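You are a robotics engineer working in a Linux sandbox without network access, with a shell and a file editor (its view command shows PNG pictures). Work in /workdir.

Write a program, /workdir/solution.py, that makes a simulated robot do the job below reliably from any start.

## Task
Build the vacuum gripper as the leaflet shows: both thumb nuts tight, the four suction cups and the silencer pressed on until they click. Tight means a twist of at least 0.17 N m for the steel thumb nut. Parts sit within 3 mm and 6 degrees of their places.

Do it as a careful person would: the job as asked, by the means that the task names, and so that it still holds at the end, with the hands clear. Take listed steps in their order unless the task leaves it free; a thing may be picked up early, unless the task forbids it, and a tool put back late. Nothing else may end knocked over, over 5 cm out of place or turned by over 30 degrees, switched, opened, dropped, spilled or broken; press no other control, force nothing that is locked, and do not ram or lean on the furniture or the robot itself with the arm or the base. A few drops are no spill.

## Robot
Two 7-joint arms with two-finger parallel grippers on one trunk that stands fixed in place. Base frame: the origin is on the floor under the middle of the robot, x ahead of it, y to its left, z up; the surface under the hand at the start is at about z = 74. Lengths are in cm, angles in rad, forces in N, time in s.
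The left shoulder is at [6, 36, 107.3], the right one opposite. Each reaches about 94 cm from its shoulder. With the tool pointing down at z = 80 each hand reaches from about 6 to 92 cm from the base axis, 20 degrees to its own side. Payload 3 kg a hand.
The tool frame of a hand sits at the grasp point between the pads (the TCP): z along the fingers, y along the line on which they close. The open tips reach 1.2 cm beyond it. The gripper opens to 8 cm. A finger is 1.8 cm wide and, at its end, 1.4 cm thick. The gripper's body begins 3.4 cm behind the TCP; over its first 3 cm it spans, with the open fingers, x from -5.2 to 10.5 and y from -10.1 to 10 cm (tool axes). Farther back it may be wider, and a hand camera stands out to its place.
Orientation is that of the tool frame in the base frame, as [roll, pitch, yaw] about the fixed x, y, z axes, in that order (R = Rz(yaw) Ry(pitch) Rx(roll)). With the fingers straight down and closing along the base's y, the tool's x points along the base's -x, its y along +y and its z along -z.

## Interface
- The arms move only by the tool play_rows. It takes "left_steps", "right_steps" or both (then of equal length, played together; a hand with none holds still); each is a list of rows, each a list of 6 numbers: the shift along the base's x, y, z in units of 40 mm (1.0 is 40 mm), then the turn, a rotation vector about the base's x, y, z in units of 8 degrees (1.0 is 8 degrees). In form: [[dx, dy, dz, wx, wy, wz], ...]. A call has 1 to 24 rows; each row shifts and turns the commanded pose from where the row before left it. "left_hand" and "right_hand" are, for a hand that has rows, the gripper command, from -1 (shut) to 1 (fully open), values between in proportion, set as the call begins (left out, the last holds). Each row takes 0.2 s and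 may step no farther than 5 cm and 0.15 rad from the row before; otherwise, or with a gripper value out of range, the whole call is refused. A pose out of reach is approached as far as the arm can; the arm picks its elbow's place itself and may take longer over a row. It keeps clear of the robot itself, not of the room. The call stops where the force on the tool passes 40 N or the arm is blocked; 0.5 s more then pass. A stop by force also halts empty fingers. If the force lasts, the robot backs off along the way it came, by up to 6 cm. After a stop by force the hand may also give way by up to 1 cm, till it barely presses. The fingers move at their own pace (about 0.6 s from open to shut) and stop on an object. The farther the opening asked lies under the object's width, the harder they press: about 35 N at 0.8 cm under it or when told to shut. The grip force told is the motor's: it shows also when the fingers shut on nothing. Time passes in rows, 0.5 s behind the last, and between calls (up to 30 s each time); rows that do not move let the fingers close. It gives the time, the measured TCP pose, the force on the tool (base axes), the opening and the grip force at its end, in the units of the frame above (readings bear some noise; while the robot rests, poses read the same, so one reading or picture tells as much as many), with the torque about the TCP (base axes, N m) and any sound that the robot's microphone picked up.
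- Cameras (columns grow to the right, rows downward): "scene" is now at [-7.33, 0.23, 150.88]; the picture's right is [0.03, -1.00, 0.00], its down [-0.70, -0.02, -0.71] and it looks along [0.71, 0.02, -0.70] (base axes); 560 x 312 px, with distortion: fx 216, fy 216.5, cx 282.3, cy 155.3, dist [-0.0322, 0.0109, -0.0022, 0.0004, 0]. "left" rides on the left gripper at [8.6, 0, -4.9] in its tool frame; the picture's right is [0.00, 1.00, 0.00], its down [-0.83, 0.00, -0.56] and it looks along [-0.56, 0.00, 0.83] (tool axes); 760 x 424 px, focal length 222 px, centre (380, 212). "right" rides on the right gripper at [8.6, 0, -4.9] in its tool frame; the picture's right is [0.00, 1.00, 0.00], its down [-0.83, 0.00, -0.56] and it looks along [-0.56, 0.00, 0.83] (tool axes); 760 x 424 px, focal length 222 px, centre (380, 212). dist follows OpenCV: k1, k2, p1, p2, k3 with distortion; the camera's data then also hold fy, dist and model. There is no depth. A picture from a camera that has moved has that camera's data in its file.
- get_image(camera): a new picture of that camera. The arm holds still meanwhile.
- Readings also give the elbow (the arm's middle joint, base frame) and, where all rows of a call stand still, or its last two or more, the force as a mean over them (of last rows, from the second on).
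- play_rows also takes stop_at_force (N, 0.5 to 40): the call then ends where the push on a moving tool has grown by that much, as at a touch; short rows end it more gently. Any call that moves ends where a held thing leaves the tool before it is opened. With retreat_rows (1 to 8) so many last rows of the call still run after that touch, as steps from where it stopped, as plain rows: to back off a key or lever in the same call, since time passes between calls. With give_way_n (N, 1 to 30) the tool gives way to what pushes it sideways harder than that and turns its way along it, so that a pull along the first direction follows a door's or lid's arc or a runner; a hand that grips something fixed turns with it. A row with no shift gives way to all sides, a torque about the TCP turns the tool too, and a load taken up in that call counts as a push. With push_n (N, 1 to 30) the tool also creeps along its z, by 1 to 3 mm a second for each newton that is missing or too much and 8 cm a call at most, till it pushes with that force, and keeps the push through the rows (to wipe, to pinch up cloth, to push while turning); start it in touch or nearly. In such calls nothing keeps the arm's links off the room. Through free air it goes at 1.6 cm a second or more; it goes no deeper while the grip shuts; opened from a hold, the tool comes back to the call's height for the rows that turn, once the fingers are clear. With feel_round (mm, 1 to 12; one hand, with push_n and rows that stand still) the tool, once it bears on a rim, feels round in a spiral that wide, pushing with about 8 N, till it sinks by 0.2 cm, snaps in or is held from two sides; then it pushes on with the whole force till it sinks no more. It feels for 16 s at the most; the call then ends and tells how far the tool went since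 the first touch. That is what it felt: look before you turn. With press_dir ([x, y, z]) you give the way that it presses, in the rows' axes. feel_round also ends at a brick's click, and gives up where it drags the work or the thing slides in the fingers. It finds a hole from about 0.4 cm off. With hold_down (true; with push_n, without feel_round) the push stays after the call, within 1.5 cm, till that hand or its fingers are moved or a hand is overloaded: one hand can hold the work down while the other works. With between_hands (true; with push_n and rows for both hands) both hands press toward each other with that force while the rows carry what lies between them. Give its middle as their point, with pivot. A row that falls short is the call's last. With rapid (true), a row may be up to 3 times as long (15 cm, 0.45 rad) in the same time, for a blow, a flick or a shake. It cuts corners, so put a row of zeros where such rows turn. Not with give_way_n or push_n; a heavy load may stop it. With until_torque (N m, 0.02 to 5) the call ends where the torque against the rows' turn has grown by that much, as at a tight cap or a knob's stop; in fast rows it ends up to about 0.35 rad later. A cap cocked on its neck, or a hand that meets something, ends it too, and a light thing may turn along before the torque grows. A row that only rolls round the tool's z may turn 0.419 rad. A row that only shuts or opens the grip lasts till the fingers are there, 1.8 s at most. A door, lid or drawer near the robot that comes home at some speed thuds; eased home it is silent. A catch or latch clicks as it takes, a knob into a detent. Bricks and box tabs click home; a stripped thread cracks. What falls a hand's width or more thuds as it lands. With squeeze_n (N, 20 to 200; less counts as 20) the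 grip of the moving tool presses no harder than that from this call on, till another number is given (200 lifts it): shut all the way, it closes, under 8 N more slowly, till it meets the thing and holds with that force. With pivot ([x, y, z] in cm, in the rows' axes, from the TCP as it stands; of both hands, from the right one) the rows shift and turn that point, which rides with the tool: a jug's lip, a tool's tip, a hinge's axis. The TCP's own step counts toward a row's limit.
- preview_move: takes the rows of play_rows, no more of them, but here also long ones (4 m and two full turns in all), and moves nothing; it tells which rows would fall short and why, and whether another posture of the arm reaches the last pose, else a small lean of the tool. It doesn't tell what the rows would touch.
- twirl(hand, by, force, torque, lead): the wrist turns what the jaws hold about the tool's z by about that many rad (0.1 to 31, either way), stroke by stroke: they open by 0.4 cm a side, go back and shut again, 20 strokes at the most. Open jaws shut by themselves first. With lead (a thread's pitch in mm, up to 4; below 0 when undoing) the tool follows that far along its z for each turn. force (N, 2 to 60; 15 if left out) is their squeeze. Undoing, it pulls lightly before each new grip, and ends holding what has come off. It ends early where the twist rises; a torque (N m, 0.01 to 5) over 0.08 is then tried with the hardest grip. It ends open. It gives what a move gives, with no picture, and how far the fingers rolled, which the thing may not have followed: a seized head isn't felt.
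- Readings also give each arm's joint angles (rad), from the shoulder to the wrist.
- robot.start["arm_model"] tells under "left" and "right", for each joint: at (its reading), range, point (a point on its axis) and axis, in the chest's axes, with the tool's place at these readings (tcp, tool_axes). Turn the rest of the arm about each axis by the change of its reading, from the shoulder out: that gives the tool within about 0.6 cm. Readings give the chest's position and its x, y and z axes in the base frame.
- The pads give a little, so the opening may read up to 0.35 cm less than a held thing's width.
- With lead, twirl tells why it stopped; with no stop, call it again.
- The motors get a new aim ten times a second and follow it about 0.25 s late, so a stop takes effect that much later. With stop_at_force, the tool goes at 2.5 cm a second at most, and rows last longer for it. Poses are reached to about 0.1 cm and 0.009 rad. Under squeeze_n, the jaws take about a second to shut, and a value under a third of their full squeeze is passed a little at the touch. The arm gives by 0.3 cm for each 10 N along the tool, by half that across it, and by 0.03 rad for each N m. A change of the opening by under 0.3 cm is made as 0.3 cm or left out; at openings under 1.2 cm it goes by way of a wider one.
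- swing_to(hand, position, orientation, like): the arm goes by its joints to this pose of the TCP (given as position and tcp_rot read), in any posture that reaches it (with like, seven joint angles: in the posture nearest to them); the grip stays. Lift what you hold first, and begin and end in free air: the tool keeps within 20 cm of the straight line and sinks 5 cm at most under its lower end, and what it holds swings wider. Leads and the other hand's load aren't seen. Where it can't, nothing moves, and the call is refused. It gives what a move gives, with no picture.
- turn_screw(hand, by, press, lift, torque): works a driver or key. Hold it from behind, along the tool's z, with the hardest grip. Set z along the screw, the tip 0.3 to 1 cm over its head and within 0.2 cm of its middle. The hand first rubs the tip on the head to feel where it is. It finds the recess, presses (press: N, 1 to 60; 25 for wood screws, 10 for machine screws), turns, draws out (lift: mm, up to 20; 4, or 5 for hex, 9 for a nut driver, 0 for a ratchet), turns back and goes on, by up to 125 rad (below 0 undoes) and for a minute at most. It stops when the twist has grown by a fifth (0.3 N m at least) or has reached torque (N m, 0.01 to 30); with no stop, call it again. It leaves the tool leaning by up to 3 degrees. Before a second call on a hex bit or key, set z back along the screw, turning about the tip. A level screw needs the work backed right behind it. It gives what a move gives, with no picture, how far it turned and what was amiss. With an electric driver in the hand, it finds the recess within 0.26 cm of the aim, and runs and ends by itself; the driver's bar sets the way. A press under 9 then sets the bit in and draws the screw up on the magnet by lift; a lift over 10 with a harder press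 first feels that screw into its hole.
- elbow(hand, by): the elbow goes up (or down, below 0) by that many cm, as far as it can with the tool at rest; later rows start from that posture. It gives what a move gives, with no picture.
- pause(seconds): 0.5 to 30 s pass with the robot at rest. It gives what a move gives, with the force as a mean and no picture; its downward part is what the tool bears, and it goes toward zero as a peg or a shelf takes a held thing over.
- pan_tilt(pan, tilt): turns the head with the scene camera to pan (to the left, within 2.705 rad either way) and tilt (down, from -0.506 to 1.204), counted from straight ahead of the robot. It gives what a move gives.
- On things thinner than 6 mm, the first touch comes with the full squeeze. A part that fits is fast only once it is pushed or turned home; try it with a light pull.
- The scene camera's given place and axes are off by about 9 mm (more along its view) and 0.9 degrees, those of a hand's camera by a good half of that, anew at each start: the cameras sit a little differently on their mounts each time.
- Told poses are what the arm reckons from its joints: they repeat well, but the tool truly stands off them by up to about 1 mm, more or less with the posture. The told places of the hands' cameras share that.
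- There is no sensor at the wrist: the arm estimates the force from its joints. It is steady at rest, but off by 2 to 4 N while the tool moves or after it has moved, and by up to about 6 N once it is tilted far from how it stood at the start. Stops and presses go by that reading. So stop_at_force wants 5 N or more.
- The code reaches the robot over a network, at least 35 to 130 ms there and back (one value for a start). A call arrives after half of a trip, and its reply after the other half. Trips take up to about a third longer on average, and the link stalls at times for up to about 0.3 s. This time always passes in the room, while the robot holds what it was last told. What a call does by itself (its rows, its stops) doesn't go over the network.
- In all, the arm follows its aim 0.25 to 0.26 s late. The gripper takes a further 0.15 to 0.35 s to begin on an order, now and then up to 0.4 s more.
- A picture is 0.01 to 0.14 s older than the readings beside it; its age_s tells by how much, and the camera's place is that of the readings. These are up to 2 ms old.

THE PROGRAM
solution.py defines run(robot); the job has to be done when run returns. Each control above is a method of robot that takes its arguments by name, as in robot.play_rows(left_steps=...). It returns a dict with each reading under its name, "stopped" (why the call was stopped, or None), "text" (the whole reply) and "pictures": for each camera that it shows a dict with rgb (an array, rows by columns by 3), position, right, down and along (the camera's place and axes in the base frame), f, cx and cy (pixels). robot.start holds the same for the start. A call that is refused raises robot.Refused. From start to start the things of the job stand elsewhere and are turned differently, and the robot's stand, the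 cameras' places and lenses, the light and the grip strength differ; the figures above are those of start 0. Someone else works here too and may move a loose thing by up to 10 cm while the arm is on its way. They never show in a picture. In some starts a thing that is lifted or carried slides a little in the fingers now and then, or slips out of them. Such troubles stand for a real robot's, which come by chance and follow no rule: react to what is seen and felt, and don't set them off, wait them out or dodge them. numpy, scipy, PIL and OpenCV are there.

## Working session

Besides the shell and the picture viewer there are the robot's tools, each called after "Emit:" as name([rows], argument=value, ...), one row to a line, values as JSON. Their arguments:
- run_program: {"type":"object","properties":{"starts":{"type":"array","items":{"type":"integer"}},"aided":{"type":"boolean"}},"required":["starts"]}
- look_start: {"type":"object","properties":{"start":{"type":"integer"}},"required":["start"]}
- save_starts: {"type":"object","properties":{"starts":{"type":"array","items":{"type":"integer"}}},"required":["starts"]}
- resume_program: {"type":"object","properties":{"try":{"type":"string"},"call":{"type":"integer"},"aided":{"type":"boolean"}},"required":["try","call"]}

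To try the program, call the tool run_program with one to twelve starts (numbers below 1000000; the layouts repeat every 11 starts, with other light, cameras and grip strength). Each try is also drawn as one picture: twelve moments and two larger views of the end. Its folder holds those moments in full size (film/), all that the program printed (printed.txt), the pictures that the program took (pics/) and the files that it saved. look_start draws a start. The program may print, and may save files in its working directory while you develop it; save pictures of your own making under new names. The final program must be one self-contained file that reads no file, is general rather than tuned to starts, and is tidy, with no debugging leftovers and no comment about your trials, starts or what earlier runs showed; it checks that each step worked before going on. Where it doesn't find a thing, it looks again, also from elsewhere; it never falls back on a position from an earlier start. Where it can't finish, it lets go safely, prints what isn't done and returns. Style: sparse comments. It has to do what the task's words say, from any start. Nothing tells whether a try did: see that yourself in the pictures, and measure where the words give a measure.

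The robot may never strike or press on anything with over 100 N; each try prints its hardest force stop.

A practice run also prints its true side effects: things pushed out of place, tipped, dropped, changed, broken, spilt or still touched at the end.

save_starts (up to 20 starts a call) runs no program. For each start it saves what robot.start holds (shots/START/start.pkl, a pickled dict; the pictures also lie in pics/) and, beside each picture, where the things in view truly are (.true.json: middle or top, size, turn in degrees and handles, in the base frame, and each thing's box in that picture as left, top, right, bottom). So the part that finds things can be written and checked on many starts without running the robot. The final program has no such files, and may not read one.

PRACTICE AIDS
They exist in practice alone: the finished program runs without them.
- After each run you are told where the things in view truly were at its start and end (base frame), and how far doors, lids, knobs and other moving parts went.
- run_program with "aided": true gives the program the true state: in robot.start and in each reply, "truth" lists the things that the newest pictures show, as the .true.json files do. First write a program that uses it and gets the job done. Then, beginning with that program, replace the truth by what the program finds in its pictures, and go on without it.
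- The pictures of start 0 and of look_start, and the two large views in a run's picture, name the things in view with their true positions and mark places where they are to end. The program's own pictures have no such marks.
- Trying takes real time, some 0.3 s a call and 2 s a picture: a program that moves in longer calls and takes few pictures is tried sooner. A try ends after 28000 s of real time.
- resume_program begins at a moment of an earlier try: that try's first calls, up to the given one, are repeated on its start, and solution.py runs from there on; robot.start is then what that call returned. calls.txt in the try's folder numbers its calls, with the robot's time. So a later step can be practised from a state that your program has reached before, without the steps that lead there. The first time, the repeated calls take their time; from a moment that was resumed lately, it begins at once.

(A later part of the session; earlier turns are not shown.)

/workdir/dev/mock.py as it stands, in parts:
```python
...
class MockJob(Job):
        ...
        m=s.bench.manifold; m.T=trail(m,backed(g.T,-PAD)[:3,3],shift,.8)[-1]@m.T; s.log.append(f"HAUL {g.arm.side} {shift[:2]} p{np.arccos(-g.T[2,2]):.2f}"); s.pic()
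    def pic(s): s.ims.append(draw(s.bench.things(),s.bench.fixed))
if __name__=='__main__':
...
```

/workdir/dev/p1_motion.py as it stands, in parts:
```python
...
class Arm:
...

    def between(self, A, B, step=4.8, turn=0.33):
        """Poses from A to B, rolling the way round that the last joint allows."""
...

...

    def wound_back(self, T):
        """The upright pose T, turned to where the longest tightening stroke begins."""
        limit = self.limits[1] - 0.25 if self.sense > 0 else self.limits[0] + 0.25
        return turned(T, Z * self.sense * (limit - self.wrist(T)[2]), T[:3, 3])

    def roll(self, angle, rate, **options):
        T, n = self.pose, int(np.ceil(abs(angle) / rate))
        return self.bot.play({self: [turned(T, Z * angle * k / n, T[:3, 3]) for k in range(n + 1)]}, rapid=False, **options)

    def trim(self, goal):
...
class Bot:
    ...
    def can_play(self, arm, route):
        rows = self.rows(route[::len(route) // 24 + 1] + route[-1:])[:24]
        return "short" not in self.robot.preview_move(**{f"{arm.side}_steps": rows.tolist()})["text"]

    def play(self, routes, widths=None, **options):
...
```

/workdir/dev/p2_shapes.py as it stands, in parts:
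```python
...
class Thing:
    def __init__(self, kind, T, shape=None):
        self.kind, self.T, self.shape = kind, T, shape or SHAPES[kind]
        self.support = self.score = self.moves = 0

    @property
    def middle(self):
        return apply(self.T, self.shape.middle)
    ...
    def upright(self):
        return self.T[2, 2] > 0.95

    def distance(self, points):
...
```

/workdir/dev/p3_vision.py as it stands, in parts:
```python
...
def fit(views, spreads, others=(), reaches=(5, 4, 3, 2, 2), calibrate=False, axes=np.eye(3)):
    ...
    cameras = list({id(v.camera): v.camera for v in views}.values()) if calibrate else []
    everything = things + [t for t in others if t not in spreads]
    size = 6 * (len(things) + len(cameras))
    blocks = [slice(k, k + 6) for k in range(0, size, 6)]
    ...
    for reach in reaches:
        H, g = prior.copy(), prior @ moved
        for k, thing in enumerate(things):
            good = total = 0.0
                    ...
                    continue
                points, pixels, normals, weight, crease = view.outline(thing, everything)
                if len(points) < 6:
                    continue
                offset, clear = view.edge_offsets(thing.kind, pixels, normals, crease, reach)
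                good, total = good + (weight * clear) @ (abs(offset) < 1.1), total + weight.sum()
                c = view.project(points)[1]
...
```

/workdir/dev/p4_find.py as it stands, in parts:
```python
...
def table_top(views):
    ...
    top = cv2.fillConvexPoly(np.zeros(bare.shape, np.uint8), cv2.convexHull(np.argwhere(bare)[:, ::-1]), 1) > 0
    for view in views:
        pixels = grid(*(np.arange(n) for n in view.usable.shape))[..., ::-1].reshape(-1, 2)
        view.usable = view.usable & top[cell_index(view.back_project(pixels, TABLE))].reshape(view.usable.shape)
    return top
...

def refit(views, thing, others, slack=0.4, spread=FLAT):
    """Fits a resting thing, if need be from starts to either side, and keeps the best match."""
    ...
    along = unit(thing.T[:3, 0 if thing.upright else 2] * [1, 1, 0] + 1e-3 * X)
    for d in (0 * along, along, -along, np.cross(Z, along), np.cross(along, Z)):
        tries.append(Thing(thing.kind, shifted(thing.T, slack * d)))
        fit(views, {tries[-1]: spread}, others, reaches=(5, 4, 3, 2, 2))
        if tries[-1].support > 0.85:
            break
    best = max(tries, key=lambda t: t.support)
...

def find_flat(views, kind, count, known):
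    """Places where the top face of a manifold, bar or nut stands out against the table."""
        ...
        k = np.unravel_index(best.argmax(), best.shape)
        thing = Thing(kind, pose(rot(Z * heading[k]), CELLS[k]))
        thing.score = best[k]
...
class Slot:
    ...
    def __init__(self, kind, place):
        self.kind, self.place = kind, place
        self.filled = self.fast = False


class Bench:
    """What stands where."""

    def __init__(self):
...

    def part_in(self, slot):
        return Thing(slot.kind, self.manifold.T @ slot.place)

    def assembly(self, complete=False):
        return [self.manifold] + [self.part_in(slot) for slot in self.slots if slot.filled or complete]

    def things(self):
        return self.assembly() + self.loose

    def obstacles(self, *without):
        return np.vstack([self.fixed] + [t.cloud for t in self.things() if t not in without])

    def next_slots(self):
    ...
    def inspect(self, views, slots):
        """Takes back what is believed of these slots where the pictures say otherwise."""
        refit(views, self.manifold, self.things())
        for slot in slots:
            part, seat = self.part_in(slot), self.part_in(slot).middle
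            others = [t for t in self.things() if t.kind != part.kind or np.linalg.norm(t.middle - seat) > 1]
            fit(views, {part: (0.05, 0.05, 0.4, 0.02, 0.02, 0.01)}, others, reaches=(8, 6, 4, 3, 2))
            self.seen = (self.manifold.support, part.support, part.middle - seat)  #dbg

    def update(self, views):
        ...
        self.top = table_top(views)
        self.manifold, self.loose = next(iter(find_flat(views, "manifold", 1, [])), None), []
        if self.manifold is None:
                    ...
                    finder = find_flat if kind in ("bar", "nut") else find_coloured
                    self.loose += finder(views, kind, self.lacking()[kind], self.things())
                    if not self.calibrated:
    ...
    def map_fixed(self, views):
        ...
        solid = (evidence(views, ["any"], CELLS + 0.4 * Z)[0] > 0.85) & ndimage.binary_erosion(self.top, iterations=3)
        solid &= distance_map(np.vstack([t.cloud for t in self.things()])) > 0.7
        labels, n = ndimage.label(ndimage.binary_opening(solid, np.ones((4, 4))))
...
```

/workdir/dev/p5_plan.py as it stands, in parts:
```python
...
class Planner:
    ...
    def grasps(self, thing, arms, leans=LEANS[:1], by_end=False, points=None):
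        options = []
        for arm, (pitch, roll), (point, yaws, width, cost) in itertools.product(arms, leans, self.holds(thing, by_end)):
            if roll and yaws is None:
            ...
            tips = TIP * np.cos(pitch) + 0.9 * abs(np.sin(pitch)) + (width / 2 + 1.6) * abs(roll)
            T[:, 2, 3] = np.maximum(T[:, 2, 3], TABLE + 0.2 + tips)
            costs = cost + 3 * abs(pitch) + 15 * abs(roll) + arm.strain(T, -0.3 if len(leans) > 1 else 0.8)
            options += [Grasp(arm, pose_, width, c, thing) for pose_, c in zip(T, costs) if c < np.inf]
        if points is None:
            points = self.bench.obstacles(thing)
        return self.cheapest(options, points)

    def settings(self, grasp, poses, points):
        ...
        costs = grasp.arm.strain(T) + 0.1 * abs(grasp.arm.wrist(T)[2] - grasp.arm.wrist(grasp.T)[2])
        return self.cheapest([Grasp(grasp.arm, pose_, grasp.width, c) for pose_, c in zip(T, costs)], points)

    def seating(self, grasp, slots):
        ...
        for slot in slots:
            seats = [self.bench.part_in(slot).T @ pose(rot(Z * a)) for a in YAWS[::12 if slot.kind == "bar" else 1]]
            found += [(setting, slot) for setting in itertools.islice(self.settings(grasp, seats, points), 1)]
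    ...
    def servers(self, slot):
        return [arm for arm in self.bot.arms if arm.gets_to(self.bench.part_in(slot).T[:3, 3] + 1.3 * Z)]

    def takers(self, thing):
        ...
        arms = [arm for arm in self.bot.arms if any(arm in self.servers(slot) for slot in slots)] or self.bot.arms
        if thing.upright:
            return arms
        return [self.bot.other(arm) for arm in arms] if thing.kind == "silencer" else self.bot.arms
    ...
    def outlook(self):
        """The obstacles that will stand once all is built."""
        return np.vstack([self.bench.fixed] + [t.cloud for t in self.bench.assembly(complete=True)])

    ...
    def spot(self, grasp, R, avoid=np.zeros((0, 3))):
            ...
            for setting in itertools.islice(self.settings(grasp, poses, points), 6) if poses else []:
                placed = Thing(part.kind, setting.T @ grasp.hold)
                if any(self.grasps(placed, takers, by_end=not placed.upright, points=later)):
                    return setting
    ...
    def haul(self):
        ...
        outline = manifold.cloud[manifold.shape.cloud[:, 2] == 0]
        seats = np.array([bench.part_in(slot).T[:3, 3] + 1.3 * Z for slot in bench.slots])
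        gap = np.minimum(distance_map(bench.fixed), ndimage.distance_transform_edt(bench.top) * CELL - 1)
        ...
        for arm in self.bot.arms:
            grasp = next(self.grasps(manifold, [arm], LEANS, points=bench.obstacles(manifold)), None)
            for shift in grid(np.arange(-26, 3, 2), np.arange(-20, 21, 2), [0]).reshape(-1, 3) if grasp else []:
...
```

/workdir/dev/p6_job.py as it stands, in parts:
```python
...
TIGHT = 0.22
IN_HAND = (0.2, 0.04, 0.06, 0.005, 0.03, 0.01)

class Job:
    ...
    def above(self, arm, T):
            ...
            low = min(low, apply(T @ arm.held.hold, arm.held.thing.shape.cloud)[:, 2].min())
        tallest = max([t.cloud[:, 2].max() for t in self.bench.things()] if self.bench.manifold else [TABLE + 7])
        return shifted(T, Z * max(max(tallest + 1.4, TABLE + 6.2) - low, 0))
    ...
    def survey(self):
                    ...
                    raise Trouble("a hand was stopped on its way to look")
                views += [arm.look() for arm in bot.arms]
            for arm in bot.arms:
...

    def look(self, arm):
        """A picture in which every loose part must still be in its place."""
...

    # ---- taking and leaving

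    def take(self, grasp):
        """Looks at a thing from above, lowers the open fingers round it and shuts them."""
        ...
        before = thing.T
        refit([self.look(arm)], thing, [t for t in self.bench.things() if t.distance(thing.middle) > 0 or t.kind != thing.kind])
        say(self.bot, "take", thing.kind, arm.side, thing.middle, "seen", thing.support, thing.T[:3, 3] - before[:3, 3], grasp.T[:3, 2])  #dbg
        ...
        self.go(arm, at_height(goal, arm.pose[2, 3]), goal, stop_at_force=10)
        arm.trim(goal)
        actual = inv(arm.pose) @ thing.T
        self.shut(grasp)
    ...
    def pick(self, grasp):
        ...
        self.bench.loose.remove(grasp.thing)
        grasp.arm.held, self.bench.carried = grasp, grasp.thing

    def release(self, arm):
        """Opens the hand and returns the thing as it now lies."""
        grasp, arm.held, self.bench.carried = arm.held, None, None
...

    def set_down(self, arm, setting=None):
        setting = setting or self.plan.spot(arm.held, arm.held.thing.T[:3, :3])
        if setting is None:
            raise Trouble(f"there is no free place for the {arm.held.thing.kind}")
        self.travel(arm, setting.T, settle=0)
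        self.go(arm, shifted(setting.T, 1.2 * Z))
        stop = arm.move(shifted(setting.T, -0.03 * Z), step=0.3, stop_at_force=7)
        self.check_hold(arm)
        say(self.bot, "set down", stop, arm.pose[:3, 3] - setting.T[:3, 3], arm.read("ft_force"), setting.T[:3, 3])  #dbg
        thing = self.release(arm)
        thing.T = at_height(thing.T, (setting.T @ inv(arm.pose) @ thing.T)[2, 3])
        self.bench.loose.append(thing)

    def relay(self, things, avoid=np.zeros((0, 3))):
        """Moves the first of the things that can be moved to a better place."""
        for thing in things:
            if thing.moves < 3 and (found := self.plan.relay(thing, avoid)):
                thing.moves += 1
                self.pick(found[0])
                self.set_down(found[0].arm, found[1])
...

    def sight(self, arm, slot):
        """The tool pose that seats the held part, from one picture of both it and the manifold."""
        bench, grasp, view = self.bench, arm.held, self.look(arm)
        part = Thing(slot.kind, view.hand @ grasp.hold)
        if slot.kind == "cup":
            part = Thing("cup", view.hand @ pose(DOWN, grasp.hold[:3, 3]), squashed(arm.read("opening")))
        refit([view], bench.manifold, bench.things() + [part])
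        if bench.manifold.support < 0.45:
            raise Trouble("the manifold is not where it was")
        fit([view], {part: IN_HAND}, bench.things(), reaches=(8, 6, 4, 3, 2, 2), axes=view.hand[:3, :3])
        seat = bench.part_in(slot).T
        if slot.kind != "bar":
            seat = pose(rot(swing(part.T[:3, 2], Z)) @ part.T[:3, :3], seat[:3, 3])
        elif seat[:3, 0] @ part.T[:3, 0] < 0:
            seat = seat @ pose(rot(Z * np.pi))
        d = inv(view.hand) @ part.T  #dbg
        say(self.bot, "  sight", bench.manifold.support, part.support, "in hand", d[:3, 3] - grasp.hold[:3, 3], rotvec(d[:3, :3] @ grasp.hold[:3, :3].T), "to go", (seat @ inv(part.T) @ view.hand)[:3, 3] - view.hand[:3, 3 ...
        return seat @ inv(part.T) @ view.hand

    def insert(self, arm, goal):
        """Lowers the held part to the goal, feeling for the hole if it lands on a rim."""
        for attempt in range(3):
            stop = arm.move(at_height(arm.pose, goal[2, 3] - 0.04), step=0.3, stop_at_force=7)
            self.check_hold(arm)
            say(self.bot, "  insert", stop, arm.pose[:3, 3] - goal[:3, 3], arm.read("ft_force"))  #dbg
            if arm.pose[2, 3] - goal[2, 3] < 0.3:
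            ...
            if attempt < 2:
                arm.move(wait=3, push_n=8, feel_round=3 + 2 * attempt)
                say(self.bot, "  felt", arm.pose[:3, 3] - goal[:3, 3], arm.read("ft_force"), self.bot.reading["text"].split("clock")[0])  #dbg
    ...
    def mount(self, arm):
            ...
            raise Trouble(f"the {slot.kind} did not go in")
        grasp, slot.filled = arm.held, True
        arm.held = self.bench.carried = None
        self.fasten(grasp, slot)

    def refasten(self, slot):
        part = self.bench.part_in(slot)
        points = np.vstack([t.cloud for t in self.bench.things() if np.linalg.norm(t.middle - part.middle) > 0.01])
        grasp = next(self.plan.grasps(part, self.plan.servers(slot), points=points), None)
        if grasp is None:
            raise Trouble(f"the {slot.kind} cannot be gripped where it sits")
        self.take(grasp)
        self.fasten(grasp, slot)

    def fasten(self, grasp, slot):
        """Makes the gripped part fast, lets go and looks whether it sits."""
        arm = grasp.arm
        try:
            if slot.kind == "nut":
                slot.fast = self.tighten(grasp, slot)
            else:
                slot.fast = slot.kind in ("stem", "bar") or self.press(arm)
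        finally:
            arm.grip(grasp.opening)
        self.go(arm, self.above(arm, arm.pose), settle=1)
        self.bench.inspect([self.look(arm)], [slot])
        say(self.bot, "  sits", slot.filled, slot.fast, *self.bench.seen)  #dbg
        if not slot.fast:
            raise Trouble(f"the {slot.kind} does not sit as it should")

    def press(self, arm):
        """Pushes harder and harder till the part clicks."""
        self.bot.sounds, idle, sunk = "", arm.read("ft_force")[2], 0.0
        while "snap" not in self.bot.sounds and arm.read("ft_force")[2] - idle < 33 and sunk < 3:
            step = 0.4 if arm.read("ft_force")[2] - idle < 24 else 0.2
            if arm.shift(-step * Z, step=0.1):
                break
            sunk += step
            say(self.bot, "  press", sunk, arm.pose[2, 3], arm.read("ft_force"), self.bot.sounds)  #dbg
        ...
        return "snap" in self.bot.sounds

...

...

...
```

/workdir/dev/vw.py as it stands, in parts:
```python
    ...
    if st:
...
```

```bash
cd /workdir/dev; python - <<'E'
def sub(f,pairs):
    s=open(f).read()
    for a,b in pairs:
        assert s.count(a)==1,(f,a,s.count(a))
        s=s.replace(a,b)
    open(f,'w').write(s)
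sub('p1_motion.py',[("step=4.8, turn=0.33","step=4.8, turn=0.4"),
('''    def roll(self, angle, rate, **options):
        T, n = self.pose, int(np.ceil(abs(angle) / rate))
        return self.bot.play({self: [turned(T, Z * angle * k / n, T[:3, 3]) for k in range(n + 1)]}, rapid=False, **options)
''','''    def twist(self, angle, rate, push):
        """Shuts the fingers, bears down and turns clockwise."""
        T, n = shifted(self.pose, -push * Z), int(np.ceil(angle / rate))
        turns = [turned(T, -Z * angle * k / n, T[:3, 3]) for k in range(n + 1)]
        return self.bot.play({self: [self.pose] * 5 + turns + turns[-1:] * 3}, {self: 0}, rapid=False)
'''),
('''        return "short" not in self.robot.preview_move(**{f"{arm.side}_steps": rows.tolist()})["text"]
''','''        text = self.robot.preview_move(**{f"{arm.side}_steps": rows.tolist()})["text"]
        self.calls += 1  #dbg
        if "short" in text: say(self, "  preview", arm.side, text[:300])  #dbg
        return "short" not in text
''')])
sub('p2_shapes.py',[('''    def __init__(self, kind, T, shape=None):
        self.kind, self.T, self.shape = kind, T, shape or SHAPES[kind]
''','''    def __init__(self, kind, T, shape=None, slots=()):
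        self.kind, self.T, self.shape, self.slots = kind, T, shape or SHAPES[kind], slots
'''),('''    @property
    def middle(self):''','''    def at(self, T):
        return Thing(self.kind, T, self.shape, self.slots)

    def pieces(self, without=None):
        """The thing itself and whatever is mounted on it."""
        mounted = [slot.part(self) for slot in self.slots if slot.filled and slot is not without]
        return [Thing(self.kind, self.T) if self.slots else self] + mounted

    @property
    def middle(self):'''),('''        return self.T[2, 2] > 0.95
''','''        return self.T[2, 2] > 0.99

    @property
    def toppled(self):
        return self.T[2, 2] < 0.4
''')])
sub('p3_vision.py',[('''    everything = things + [t for t in others if t not in spreads]
''','''    others = [piece for t in others if t not in spreads for piece in t.pieces()]
'''),('''        H, g = prior.copy(), prior @ moved
''','''        H, g, pieces = prior.copy(), prior @ moved, [thing.pieces() for thing in things]
        everything = sum(pieces, others)
'''),('''            for view in views:
                T = view.T
''','''            for view, piece in itertools.product(views, pieces[k]):
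                T = view.T
'''),("view.outline(thing, everything)","view.outline(piece, everything)"),("view.edge_offsets(thing.kind, pixels","view.edge_offsets(piece.kind, pixels"),
('''                good, total = good +''','''                weight = weight * (1 if piece.kind == thing.kind else 0.4)
                good, total = good +''')])
sub('p4_find.py',[('''    for d in (0 * along, along, -along, np.cross(Z, along), np.cross(along, Z)):
        tries.append(Thing(thing.kind, shifted(thing.T, slack * d)))
        fit(views, {tries[-1]: spread}, others, reaches=(5, 4, 3, 2, 2))
        if tries[-1].support > 0.85:
''','''    sides = (0 * along, along, -along, np.cross(Z, along), np.cross(along, Z))
    for T in starts or [shifted(thing.T, slack * d) for d in sides]:
        tries.append(thing.at(T))
        fit(views, {tries[-1]: FLAT}, others, reaches=(5, 4, 3, 2, 2))
        if tries[-1].support > 0.8:
'''),("slack=0.4, spread=FLAT):","slack=0.4, starts=()):"),
("def find_flat(views, kind, count, known):","def find_flat(views, kind, count, known, slots=()):"),
("thing = Thing(kind, pose(rot(Z * heading[k]), CELLS[k]))","thing = Thing(kind, pose(rot(Z * heading[k]), CELLS[k]), slots=slots)"),
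('''        self.filled = self.fast = False
''','''        self.filled = self.fast = False
        self.proud = 0.0

    def part(self, manifold):
        return Thing(self.kind, shifted(manifold.T @ self.place, max(self.proud, 0) * Z))
'''),
('''    def part_in(self, slot):
        return Thing(slot.kind, self.manifold.T @ slot.place)

    def assembly(self, complete=False):
        return [self.manifold] + [self.part_in(slot) for slot in self.slots if slot.filled or complete]

    def things(self):
        return self.assembly() + self.loose

    def obstacles(self, *without):
        return np.vstack([self.fixed] + [t.cloud for t in self.things() if t not in without])
''','''    def seat(self, slot):
        return self.manifold.T @ slot.place

    def things(self):
        return [self.manifold] + self.loose

    def pieces(self, without=None):
        return [t for t in self.manifold.pieces(without) + self.loose if t is not without]

    def obstacles(self, without=None):
        return np.vstack([self.fixed] + [t.cloud for t in self.pieces(without)])
'''),
('''        refit(views, self.manifold, self.things())
        for slot in slots:
            part, seat = self.part_in(slot), self.part_in(slot).middle
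            others = [t for t in self.things() if t.kind != part.kind or np.linalg.norm(t.middle - seat) > 1]
            fit(views, {part: (0.05, 0.05, 0.4, 0.02, 0.02, 0.01)}, others, reaches=(8, 6, 4, 3, 2))
            self.seen = (self.manifold.support, part.support, part.middle - seat)  #dbg
''','''        for slot in slots:
            part = slot.part(self.manifold)
            fit(views, {part: (0.06, 0.06, 0.4, 0.02, 0.02, 0.01)}, self.pieces(slot), reaches=(8, 6, 4, 3, 2))
            self.seen = (self.manifold.support, part.support, part.T[:3, 3] - self.seat(slot)[:3, 3])  #dbg
'''),
('find_flat(views, "manifold", 1, [])','find_flat(views, "manifold", 1, [], self.slots)'),
("self.loose += finder(views, kind, self.lacking()[kind], self.things())","self.loose += finder(views, kind, self.lacking()[kind], self.pieces())"),
("solid &= distance_map(np.vstack([t.cloud for t in self.things()])) > 0.7","solid &= distance_map(np.vstack([t.cloud for t in self.pieces()])) > 0.7"),
])
sub('p5_plan.py',[("TABLE + 0.2 + tips)","floor + 0.26 + tips)"),
('''        options = []
        for arm, (pitch''','''        options, floor = [], thing.cloud[:, 2].min()
        for arm, (pitch'''),
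('''        if points is None:
            points = self.bench.obstacles(thing)
        return self.cheapest(options, points)''','''        return self.cheapest(options, self.bench.obstacles(thing) if points is None else points)'''),
('''        return self.cheapest([Grasp(grasp.arm, pose_, grasp.width, c) for pose_, c in zip(T, costs)], points)''',
'''        options = zip(T, costs, map(grasp.thing.at, poses))
        return self.cheapest([Grasp(grasp.arm, pose_, grasp.width, c, thing) for pose_, c, thing in options], points)'''),
("[self.bench.part_in(slot).T @ pose(","[self.bench.seat(slot) @ pose("),
("arm.gets_to(self.bench.part_in(slot).T[:3, 3]","arm.gets_to(self.bench.seat(slot)[:3, 3]"),
("        if thing.upright:\n            return arms","        if not thing.toppled:\n            return arms"),
('''        return np.vstack([self.bench.fixed] + [t.cloud for t in self.bench.assembly(complete=True)])''',
'''        bench = self.bench
        return np.vstack([bench.fixed, bench.manifold.cloud] + [slot.part(bench.manifold).cloud for slot in bench.slots])'''),
('''                placed = Thing(part.kind, setting.T @ grasp.hold)
                if any(self.grasps(placed, takers, by_end=not placed.upright, points=later)):''','''                if any(self.grasps(setting.thing, takers, by_end=part.toppled, points=later)):'''),
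("[bench.part_in(slot).T[:3, 3] + 1.3 * Z for","[bench.seat(slot)[:3, 3] + 1.3 * Z for"),
("grasp = next(self.grasps(manifold, [arm], LEANS, points=bench.obstacles(manifold)), None)","grasp = next(self.grasps(manifold, [arm], LEANS), None)"),
('''width, abs(d)) for d in (0, 0.5)] + \\''','''width, abs(d)) for d in (0, 0.6, -0.6)] + \\'''),
])
s=open('p6_job.py').read()
a=s.index('    def look(self, arm):'); b=s.index('    # ---- taking and leaving'); s=s[:a]+s[b:]
s=s.replace("self.look(arm)","arm.look()")
a=s.index('    def release(self, arm):'); b=s.index('    def relay(self')
s=s[:a]+'''    def set_down(self, arm, setting=None):
        grasp, thing = arm.held, arm.held.thing
        setting = setting or self.plan.spot(grasp, thing.T[:3, :3])
        if setting is None:
            raise Trouble(f"there is no free place for the {thing.kind}")
        goal = setting.thing.T @ inv(grasp.hold)
        self.travel(arm, goal, settle=0)
        self.go(arm, shifted(goal, 2.5 * Z))
        stop = arm.move(shifted(goal, -0.03 * Z), step=0.4, stop_at_force=7)
        self.check_hold(arm)
        say(self.bot, "set down", stop and "STOP", arm.pose[:3, 3] - goal[:3, 3], arm.read("ft_force"), goal[:3, 3])  #dbg
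        if arm.pose[2, 3] > goal[2, 3] + 1.0:
            raise Trouble(f"something lies where the {thing.kind} was to go")
        thing.T = shifted(setting.thing.T, (arm.pose - goal)[:3, 3] * [1, 1, 0])
        arm.held = self.bench.carried = None
        self.bench.loose.append(thing)
        arm.grip(grasp.opening)

'''+s[b:]
a=s.index('    def sight(self'); b=s.index('    def insert(self')
s=s[:a]+'''    def sight(self, arm, slot):
        """The tool pose that seats the held part, from one picture of both it and the manifold."""
        bench, grasp, view = self.bench, arm.held, arm.look()
        shape = squashed(arm.read("opening")) if slot.kind == "cup" else None
        part = Thing(slot.kind, view.hand @ grasp.hold, shape)
        refit([view], bench.manifold, bench.loose + [part])
        if bench.manifold.support < 0.45:
            raise Trouble("the manifold is not where it was")
        kept = part.at(part.T)
        fit([view], {kept: np.zeros(6)}, bench.things(), reaches=(2,))
        fit([view], {part: IN_HAND}, bench.things(), reaches=(8, 6, 4, 3, 2, 2), axes=view.hand[:3, :3])
        d = inv(view.hand) @ part.T  #dbg
        say(self.bot, "  sight", bench.manifold.support, kept.support, part.support, "in hand", d[:3, 3] - grasp.hold[:3, 3], rotvec(d[:3, :3] @ grasp.hold[:3, :3].T))  #dbg
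        if part.support > max(kept.support + 0.05, 0.5):
            grasp.hold = inv(view.hand) @ part.T
        held, seat = view.hand @ grasp.hold, bench.seat(slot)
        if slot.kind != "bar":
            seat = pose(rot(swing(held[:3, 2], Z)) @ held[:3, :3], seat[:3, 3])
        elif seat[:3, 0] @ held[:3, 0] < 0:
            seat = seat @ pose(rot(Z * np.pi))
        return seat @ inv(grasp.hold)

'''+s[b:]
a=s.index('    def refasten(self'); b=s.index('    # ---- the order of the work')
s=s[:a]+'''    def refasten(self, slot):
        part, points = slot.part(self.bench.manifold), self.bench.obstacles(slot)
        grasp = next(self.plan.grasps(part, self.plan.servers(slot), points=points), None)
        if grasp is None:
            raise Trouble(f"the {slot.kind} cannot be gripped where it sits")
        self.take(grasp, slot)
        self.fasten(grasp, slot)

    def fasten(self, grasp, slot):
        """Makes the gripped part fast, lets go and looks whether it sits."""
        arm, bench = grasp.arm, self.bench
        try:
            if slot.kind == "nut":
                slot.fast = self.tighten(grasp, slot)
            else:
                slot.fast = slot.kind in ("stem", "bar") or self.press(arm)
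        finally:
            arm.grip(grasp.opening)
        there = shifted(bench.manifold.T, ((arm.pose @ grasp.hold)[:3, 3] - bench.seat(slot)[:3, 3]) * [1, 1, 0])
        angles = np.r_[0, -0.07, 0.07, -0.07 * np.arange(2, 14)] if slot.kind == "nut" else (0, -0.05, 0.05)
        self.go(arm, self.above(arm, arm.pose), settle=1)
        view = arm.look()
        refit([view], bench.manifold, bench.loose, starts=[turned(there, Z * a, arm.pose[:3, 3]) for a in angles])
        if bench.manifold.support < 0.45:
            raise Trouble("the manifold has shifted")
        bench.inspect([view], [slot])
        say(self.bot, "  sits", slot.filled, slot.fast, *self.bench.seen, "spin", heading((bench.manifold.T @ inv(there))[:, 0]))  #dbg
        if not slot.fast:
            raise Trouble(f"the {slot.kind} does not sit as it should")

    def press(self, arm):
        """Pushes harder and harder, giving way sideways, till the part clicks."""
        idle, force, sunk, self.bot.sounds = np.array(arm.read("ft_force")), np.zeros(3), 0.0, ""
        while "snap" not in self.bot.sounds and force[2] < 33 and sunk < 3.2:
            step = 0.4 if force[2] < 24 else 0.2
            stop = arm.shift(0.015 * force * [1, 1, 0] - step * Z, step=0.15)
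            force, sunk = arm.read("ft_force") - idle, sunk + step
            say(self.bot, "  press", sunk, arm.pose[:3, 3], force, self.bot.sounds, stop)  #dbg
            if stop:
                break
        arm.shift(Z * np.clip(0.06 * force[2], 0.01, sunk), step=0.4)
        return "snap" in self.bot.sounds

    def tighten(self, grasp, slot):
        """Runs a nut down in long strokes, then turns it on in short ones till it holds enough twist."""
        arm, seated = grasp.arm, 0
        centre = at_height(arm.pose, self.bench.seat(slot)[2, 3] + GRIPS["nut"][0] + PAD)[:3, 3]
        arm.grip(grasp.opening)
        while slot.proud > -1.5 * LEAD and seated < 5:
            angle = 0.25 if seated else np.clip(2 * np.pi * slot.proud / LEAD - 0.2, 0.45, arm.stroke)
            start = pose(tool(centre, heading(-arm.pose[:, 0]))[:3, :3], centre + max(slot.proud, 0) * Z)
            if arm.stroke_left(start) < angle:
                start = turned(start, Z * (arm.stroke - arm.stroke_left(start)) * 0.999, centre)
            self.go(arm, start)
            stop = arm.twist(angle, 0.4, 0.08) if angle > 0.5 else arm.twist(angle, 0.1, 0.25)
            slot.proud -= LEAD * (arm.stroke_left(start) - arm.stroke_left(arm.pose)) / (2 * np.pi)
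            if stop or arm.read("opening") < 0.8 * grasp.width:
                raise Trouble("the fingers lost the nut")
            twist = arm.read("ft_torque")[2]
            arm.grip(grasp.opening)
            twist -= arm.read("ft_torque")[2]
            say(self.bot, "  stroke", 6 - slot.proud / LEAD, "twist", twist, arm.read("ft_force"))  #dbg
            if seated and twist > TIGHT:
                return True
            seated = seated + 1 if twist > 0.13 else 0
        return False

'''+s[b:]
s=s.replace("def take(self, grasp):","def take(self, grasp, slot=None):").replace("[t for t in self.bench.things() if t.distance(thing.middle) > 0 or t.kind != thing.kind])","self.bench.loose if thing.slots else self.bench.pieces(slot))")
s=s.replace("        arm.trim(goal)\n        actual","        actual")
s=s.replace("for t in self.bench.things()] if self.bench.manifold","for t in self.bench.pieces()] if self.bench.manifold")
s=s.replace("        grasp, slot.filled = arm.held, True\n",'''        grasp, slot.filled, slot.proud = arm.held, True, THREAD * (slot.kind == "nut")\n''')
s=s.replace("if not part.upright and (grasp","if part.toppled and (grasp")
s=s.replace("IN_HAND = (0.2, 0.04, 0.06,","IN_HAND = (0.2, 0.1, 0.06,")
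s=s.replace("feel_round=3 + 2 * attempt","feel_round=2 + 2 * attempt").replace('say(self.bot, "  insert", stop,','say(self.bot, "  insert", stop and "STOP",')
s=s.replace('''        grasp.arm.held, self.bench.carried = grasp, grasp.thing
''','''        grasp.arm.held, self.bench.carried = grasp, grasp.thing
        if grasp.thing.kind == "cup" and grasp.thing.upright:
            grasp.hold = pose(grasp.hold[:3, :3] @ rot(Z * (np.pi / 2 - heading(grasp.hold[1])) * -1), grasp.hold[:3, 3])
''') if 0 else s
s=s.replace('''        part = Thing(slot.kind, view.hand @ grasp.hold, shape)
''','''        part = Thing(slot.kind, view.hand @ grasp.hold, shape)
        if shape:
            part.T = part.T @ pose(rot(Z * (heading(grasp.hold[1]) - np.pi / 2)))
''')
s=s.replace("for _ in range(3):\n        try:","for _ in range(4):\n        try:")
open('p6_job.py','w').write(s)
sub('p1_motion.py',[('''    def wound_back(self, T):
        """The upright pose T, turned to where the longest tightening stroke begins."""
        limit = self.limits[1] - 0.25 if self.sense > 0 else self.limits[0] + 0.25
        return turned(T, Z * self.sense * (limit - self.wrist(T)[2]), T[:3, 3])
''','''    def stroke_left(self, T):
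        """How far the upright tool can still turn clockwise from T."""
        return self.sense * (self.wrist(T)[2] - np.mean(self.limits)) + self.stroke / 2
''')])
s=open('p6_job.py').read()
s=s.replace('''            if arm.stroke_left(start) < angle:
                start = turned(start, Z * (arm.stroke - arm.stroke_left(start)) * 0.999, centre)
''','''            if arm.stroke_left(start) < angle:
                start = turned(start, Z * (min(angle + 1.5, arm.stroke) - arm.stroke_left(start)), centre)
''')
open('p6_job.py','w').write(s)
s=open('plot.py').read().replace("b.manifold,b.loose=th[0],th[1:];","b.manifold,b.loose=th[0],th[1:]; b.manifold.slots=b.slots;"); open('plot.py','w').write(s)
s=open('mock.py').read().replace("s.bench.things()","s.bench.pieces()"); open('mock.py','w').write(s)
s=open('vw.py').read().replace("Thing('manifold',st['manifold'])","Thing('manifold',st['manifold'],slots=b.slots)").replace("th=b.things()","th=b.pieces()"); open('vw.py','w').write(s)
E
cat > d6.py <<'E'
from vw import *
from plot import fakebot
for run,k in [('015_start6',75),('015_start6',74),('015_start6',76),('015_start6',39),('015_start6',45),('015_start4',72),('015_start4',48),('015_start0',73)]:
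    v,b,l=getview(run,k); p=[Thing(l['held'],v.hand@l['hold'])] if l['held'] else []; T=b.manifold.T; t0=time.time(); refit([v],b.manifold,b.loose+p)
    tr=[t for t in l['state']['truth'] if 'manif' in t['name']][0]
    print(run,k,round(b.manifold.support,2),b.manifold.T[:3,3]-T[:3,3],np.degrees(heading(b.manifold.T[:,0])).round(1),b.manifold.middle,tr['centre'],tr['yaw'],round(time.time()-t0,1))
a=fakebot().arms[0]; print(a.sense,a.limits,[a.stroke_left(tool((70,10,78),y)) for y in (0,-.5,-1)])
E
python d6.py; (python mock.py 0 1 2 3 4 5 > o1.txt 2>&1 &  python mock.py 6 7 8 9 10 > o2.txt 2>&1; wait); cat o1.txt o2.txt | sed 's/\[[^]]*\]//g' | cut -c1-500
```

```text
015_start6 75 0.73 [-0.03 -0.04  0.  ] 147.6 [68.43  7.84 76.2 ] [68.5, 8.0, 76.2] 148.0 2.5
015_start6 74 0.75 [ 0.05 -0.14  0.  ] 147.7 [68.44  7.87 76.2 ] [68.5, 8.0, 76.2] 148.0 2.2
015_start6 76 0.77 [-0.01  0.01  0.  ] 147.7 [68.43  7.86 76.2 ] [68.5, 8.0, 76.2] 148.0 2.4
015_start6 39 0.62 [-0.33  0.17 -0.  ] 154.7 [68.78  9.73 76.2 ] [68.9, 9.8, 76.2] 155.0 1.9
015_start6 45 0.9 [-0.22  0.2  -0.  ] 156.5 [68.46 10.02 76.2 ] [68.5, 10.1, 76.2] 157.0 0.5
015_start4 72 0.19 [-0.26 -0.29  0.  ] 114.8 [65.79  0.4  76.2 ] [66.4, 2.1, 76.2] 84.0 2.3
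015_start4 48 0.9 [ 0.01 -0.05 -0.  ] -92.6 [61.3  -3.84 76.2 ] [61.2, -3.8, 76.2] -93.0 0.3
015_start0 73 0.25 [-0.25 -0.33 -0.  ] -134.4 [72.51  6.83 76.2 ] [72.3, 6.8, 76.2] -139.0 2.3
1.0 [-3.64774, 2.07694] [np.float64(3.783756777765213), np.float64(3.283756777765213), np.float64(2.783756777765213)]
L0 18 steps 7s: L:ste* L:ste* L:ste(p0.50 sp0.9)> R:ste* R:ste(p0.72 sp0.1)> L:ste* L:bar* L:bar(p0.08 sp1.1)> L:bar* L:nut* R:nut* R:cup* L:cup* L:cup* R:cup> L:cup* L:silw0.56~*
L1 19 steps 11s: HAUL left  p0.00 L:ste* L:ste* R:ste* L:ste(p0.20 sp2.6)> L:ste* L:bar* L:bar* L:nut* R:nut(p0.50 sp2.7)> L:nut* R:cup* L:cup* L:cup* R:cup> L:cup* L:sil(p0.20 sp1.0)w3.3> R:silw0.56~*
L2 20 steps 22s: (clear 4 for ) L:bar> (clear 3 for ) R:ste> (clear 2 for ) L:ste> (clear 1 for ) L:silw1.5> HAUL right  p0.50 R:ste* R:ste* L:ste* L:ste* L:bar* L:bar* R:nut* R:nut* R:cup* R:cup* R:cup* R:cup(p0.35 sp2.8)> R:cup* L:silw0.56~*
L3 20 steps 16s: (clear 1 for ) R:bar> HAUL right  p0.00 R:ste* L:ste* L:ste(p0.72 sp0.0)> L:ste* R:ste(p0.35 sp2.5)> L:ste* L:bar* R:bar* R:nut* R:nut(p0.35 sp2.4)> L:nut* R:cup* R:cup* R:cup* R:cup(p0.72 sp0.8)> L:cup* R:silw0.56~*
L4 16 steps 8s: R:ste* R:ste* L:ste* R:ste(p0.35 sp2.4)> R:ste* L:bar* R:bar* R:nut* R:nut* R:cup* R:cup* R:cup* R:cup* R:sil(p0.35 sp2.4)w1.5> R:silw0.56~*
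L5 18 steps 7s: R:ste* R:ste* R:ste(p0.50 sp2.4)> R:ste* L:ste(p0.20 sp4.9)> R:ste* R:bar* R:bar* R:nut* R:nut* R:cup* R:cup* R:cup* R:cup(p0.35 sp1.3)> R:cup* R:silw1.5> L:silw0.56~*
L6 20 steps 7s: L:ste* L:ste* R:ste* L:ste* L:bar* L:bar* R:nut* L:nut(p0.50 sp0.9)> L:nut* L:cup* R:cupw2.4> L:cupw1.5~> L:cup* L:cup(p0.35 sp1.8)> R:cup* L:cup(p0.50 sp2.6)> L:cup* L:silw0.56~*
L7 22 steps 16s: (clear 2 for ) R:ste> (clear 1 for ) L:ste> HAUL left  p0.00 L:ste* L:ste* L:ste* L:ste* L:bar* L:bar* R:nut* L:nut* R:cup* R:cup> L:cup* R:cup> L:cup* R:cup(p0.62 sp2.2)w2.4> L:cupw1.5~> L:cup* L:silw0.56~*
L8 19 steps 7s: L:ste* R:ste* L:ste* L:ste* L:bar* L:bar* R:nut* R:nut* R:cup* L:cup* R:cupw2.4> L:cupw1.5~> L:cup* L:cup(p0.20 sp2.5)> L:cup* L:sil(p0.50 sp2.6)w3.3> R:silw0.56~*
L9 20 steps 20s: (clear 3 for ) R:bar> (clear 2 for ) R:nut> (clear 1 for ) R:cup> HAUL right  p0.20 R:ste* R:ste* R:ste* L:ste(p0.20 sp2.5)> R:ste* R:bar* R:bar* R:nut* R:nut* R:cup* R:cup* R:cup* R:cup(p0.20 sp1.6)> R:cup* R:silw0.56~*
L10 20 steps 9s: HAUL left  p0.00 L:nut(p0.62 sp1.2)> L:ste* L:ste* L:ste* L:ste* L:bar* L:bar* L:nut* L:nut* L:cup* R:cup> L:cup* R:cup> L:cup* L:cup(p0.62 sp1.7)> L:cup* R:silw1.5> R:silw0.56~*
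```

```bash
cd /workdir; ls dev; wc -l dev/*.py
```

```text
P0.pkl
ba0.py
base.py
build.py
c1.py
d1.py
d2.py
d3.py
d4.py
d5.py
d6.py
e_drag.py
e_meet.py
exp.py
fit0.pkl
fit0.py
fit1.pkl
fit10.pkl
fit2.pkl
fit3.pkl
fit4.pkl
fit5.pkl
fit6.pkl
fit7.pkl
fit8.pkl
fit9.pkl
hooks.py
lib.py
m0.npy
map0.pkl
map1.pkl
map10.pkl
map2.pkl
map3.pkl
map4.pkl
map5.pkl
map6.pkl
map7.pkl
map8.pkl
map9.pkl
mock.py
mont.py
o1.txt
o2.txt
p1_motion.py
p2_shapes.py
p3_vision.py
p4_find.py
p5_plan.py
p6_job.py
plot.py
rays.pkl
t1.py
t2.py
t3.py
t4.py
t5.py
t6.py
t7.py
t8.py
truth.py
v1.py
v2.py
vw.py
    41 dev/ba0.py
    48 dev/base.py
    10 dev/build.py
    23 dev/c1.py
    11 dev/d1.py
    11 dev/d2.py
     9 dev/d3.py
     5 dev/d4.py
     6 dev/d5.py
     7 dev/d6.py
    11 dev/e_drag.py
    15 dev/e_meet.py
    22 dev/exp.py
   121 dev/fit0.py
    41 dev/hooks.py
    18 dev/lib.py
    33 dev/mock.py
     8 dev/mont.py
   239 dev/p1_motion.py
   183 dev/p2_shapes.py
   199 dev/p3_vision.py
   246 dev/p4_find.py
   218 dev/p5_plan.py
   362 dev/p6_job.py
    30 dev/plot.py
    13 dev/t1.py
    21 dev/t2.py
    15 dev/t3.py
    29 dev/t4.py
    22 dev/t5.py
    15 dev/t6.py
    21 dev/t7.py
    13 dev/t8.py
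     7 dev/truth.py
    10 dev/v1.py
     6 dev/v2.py
    21 dev/vw.py
  2110 total
```

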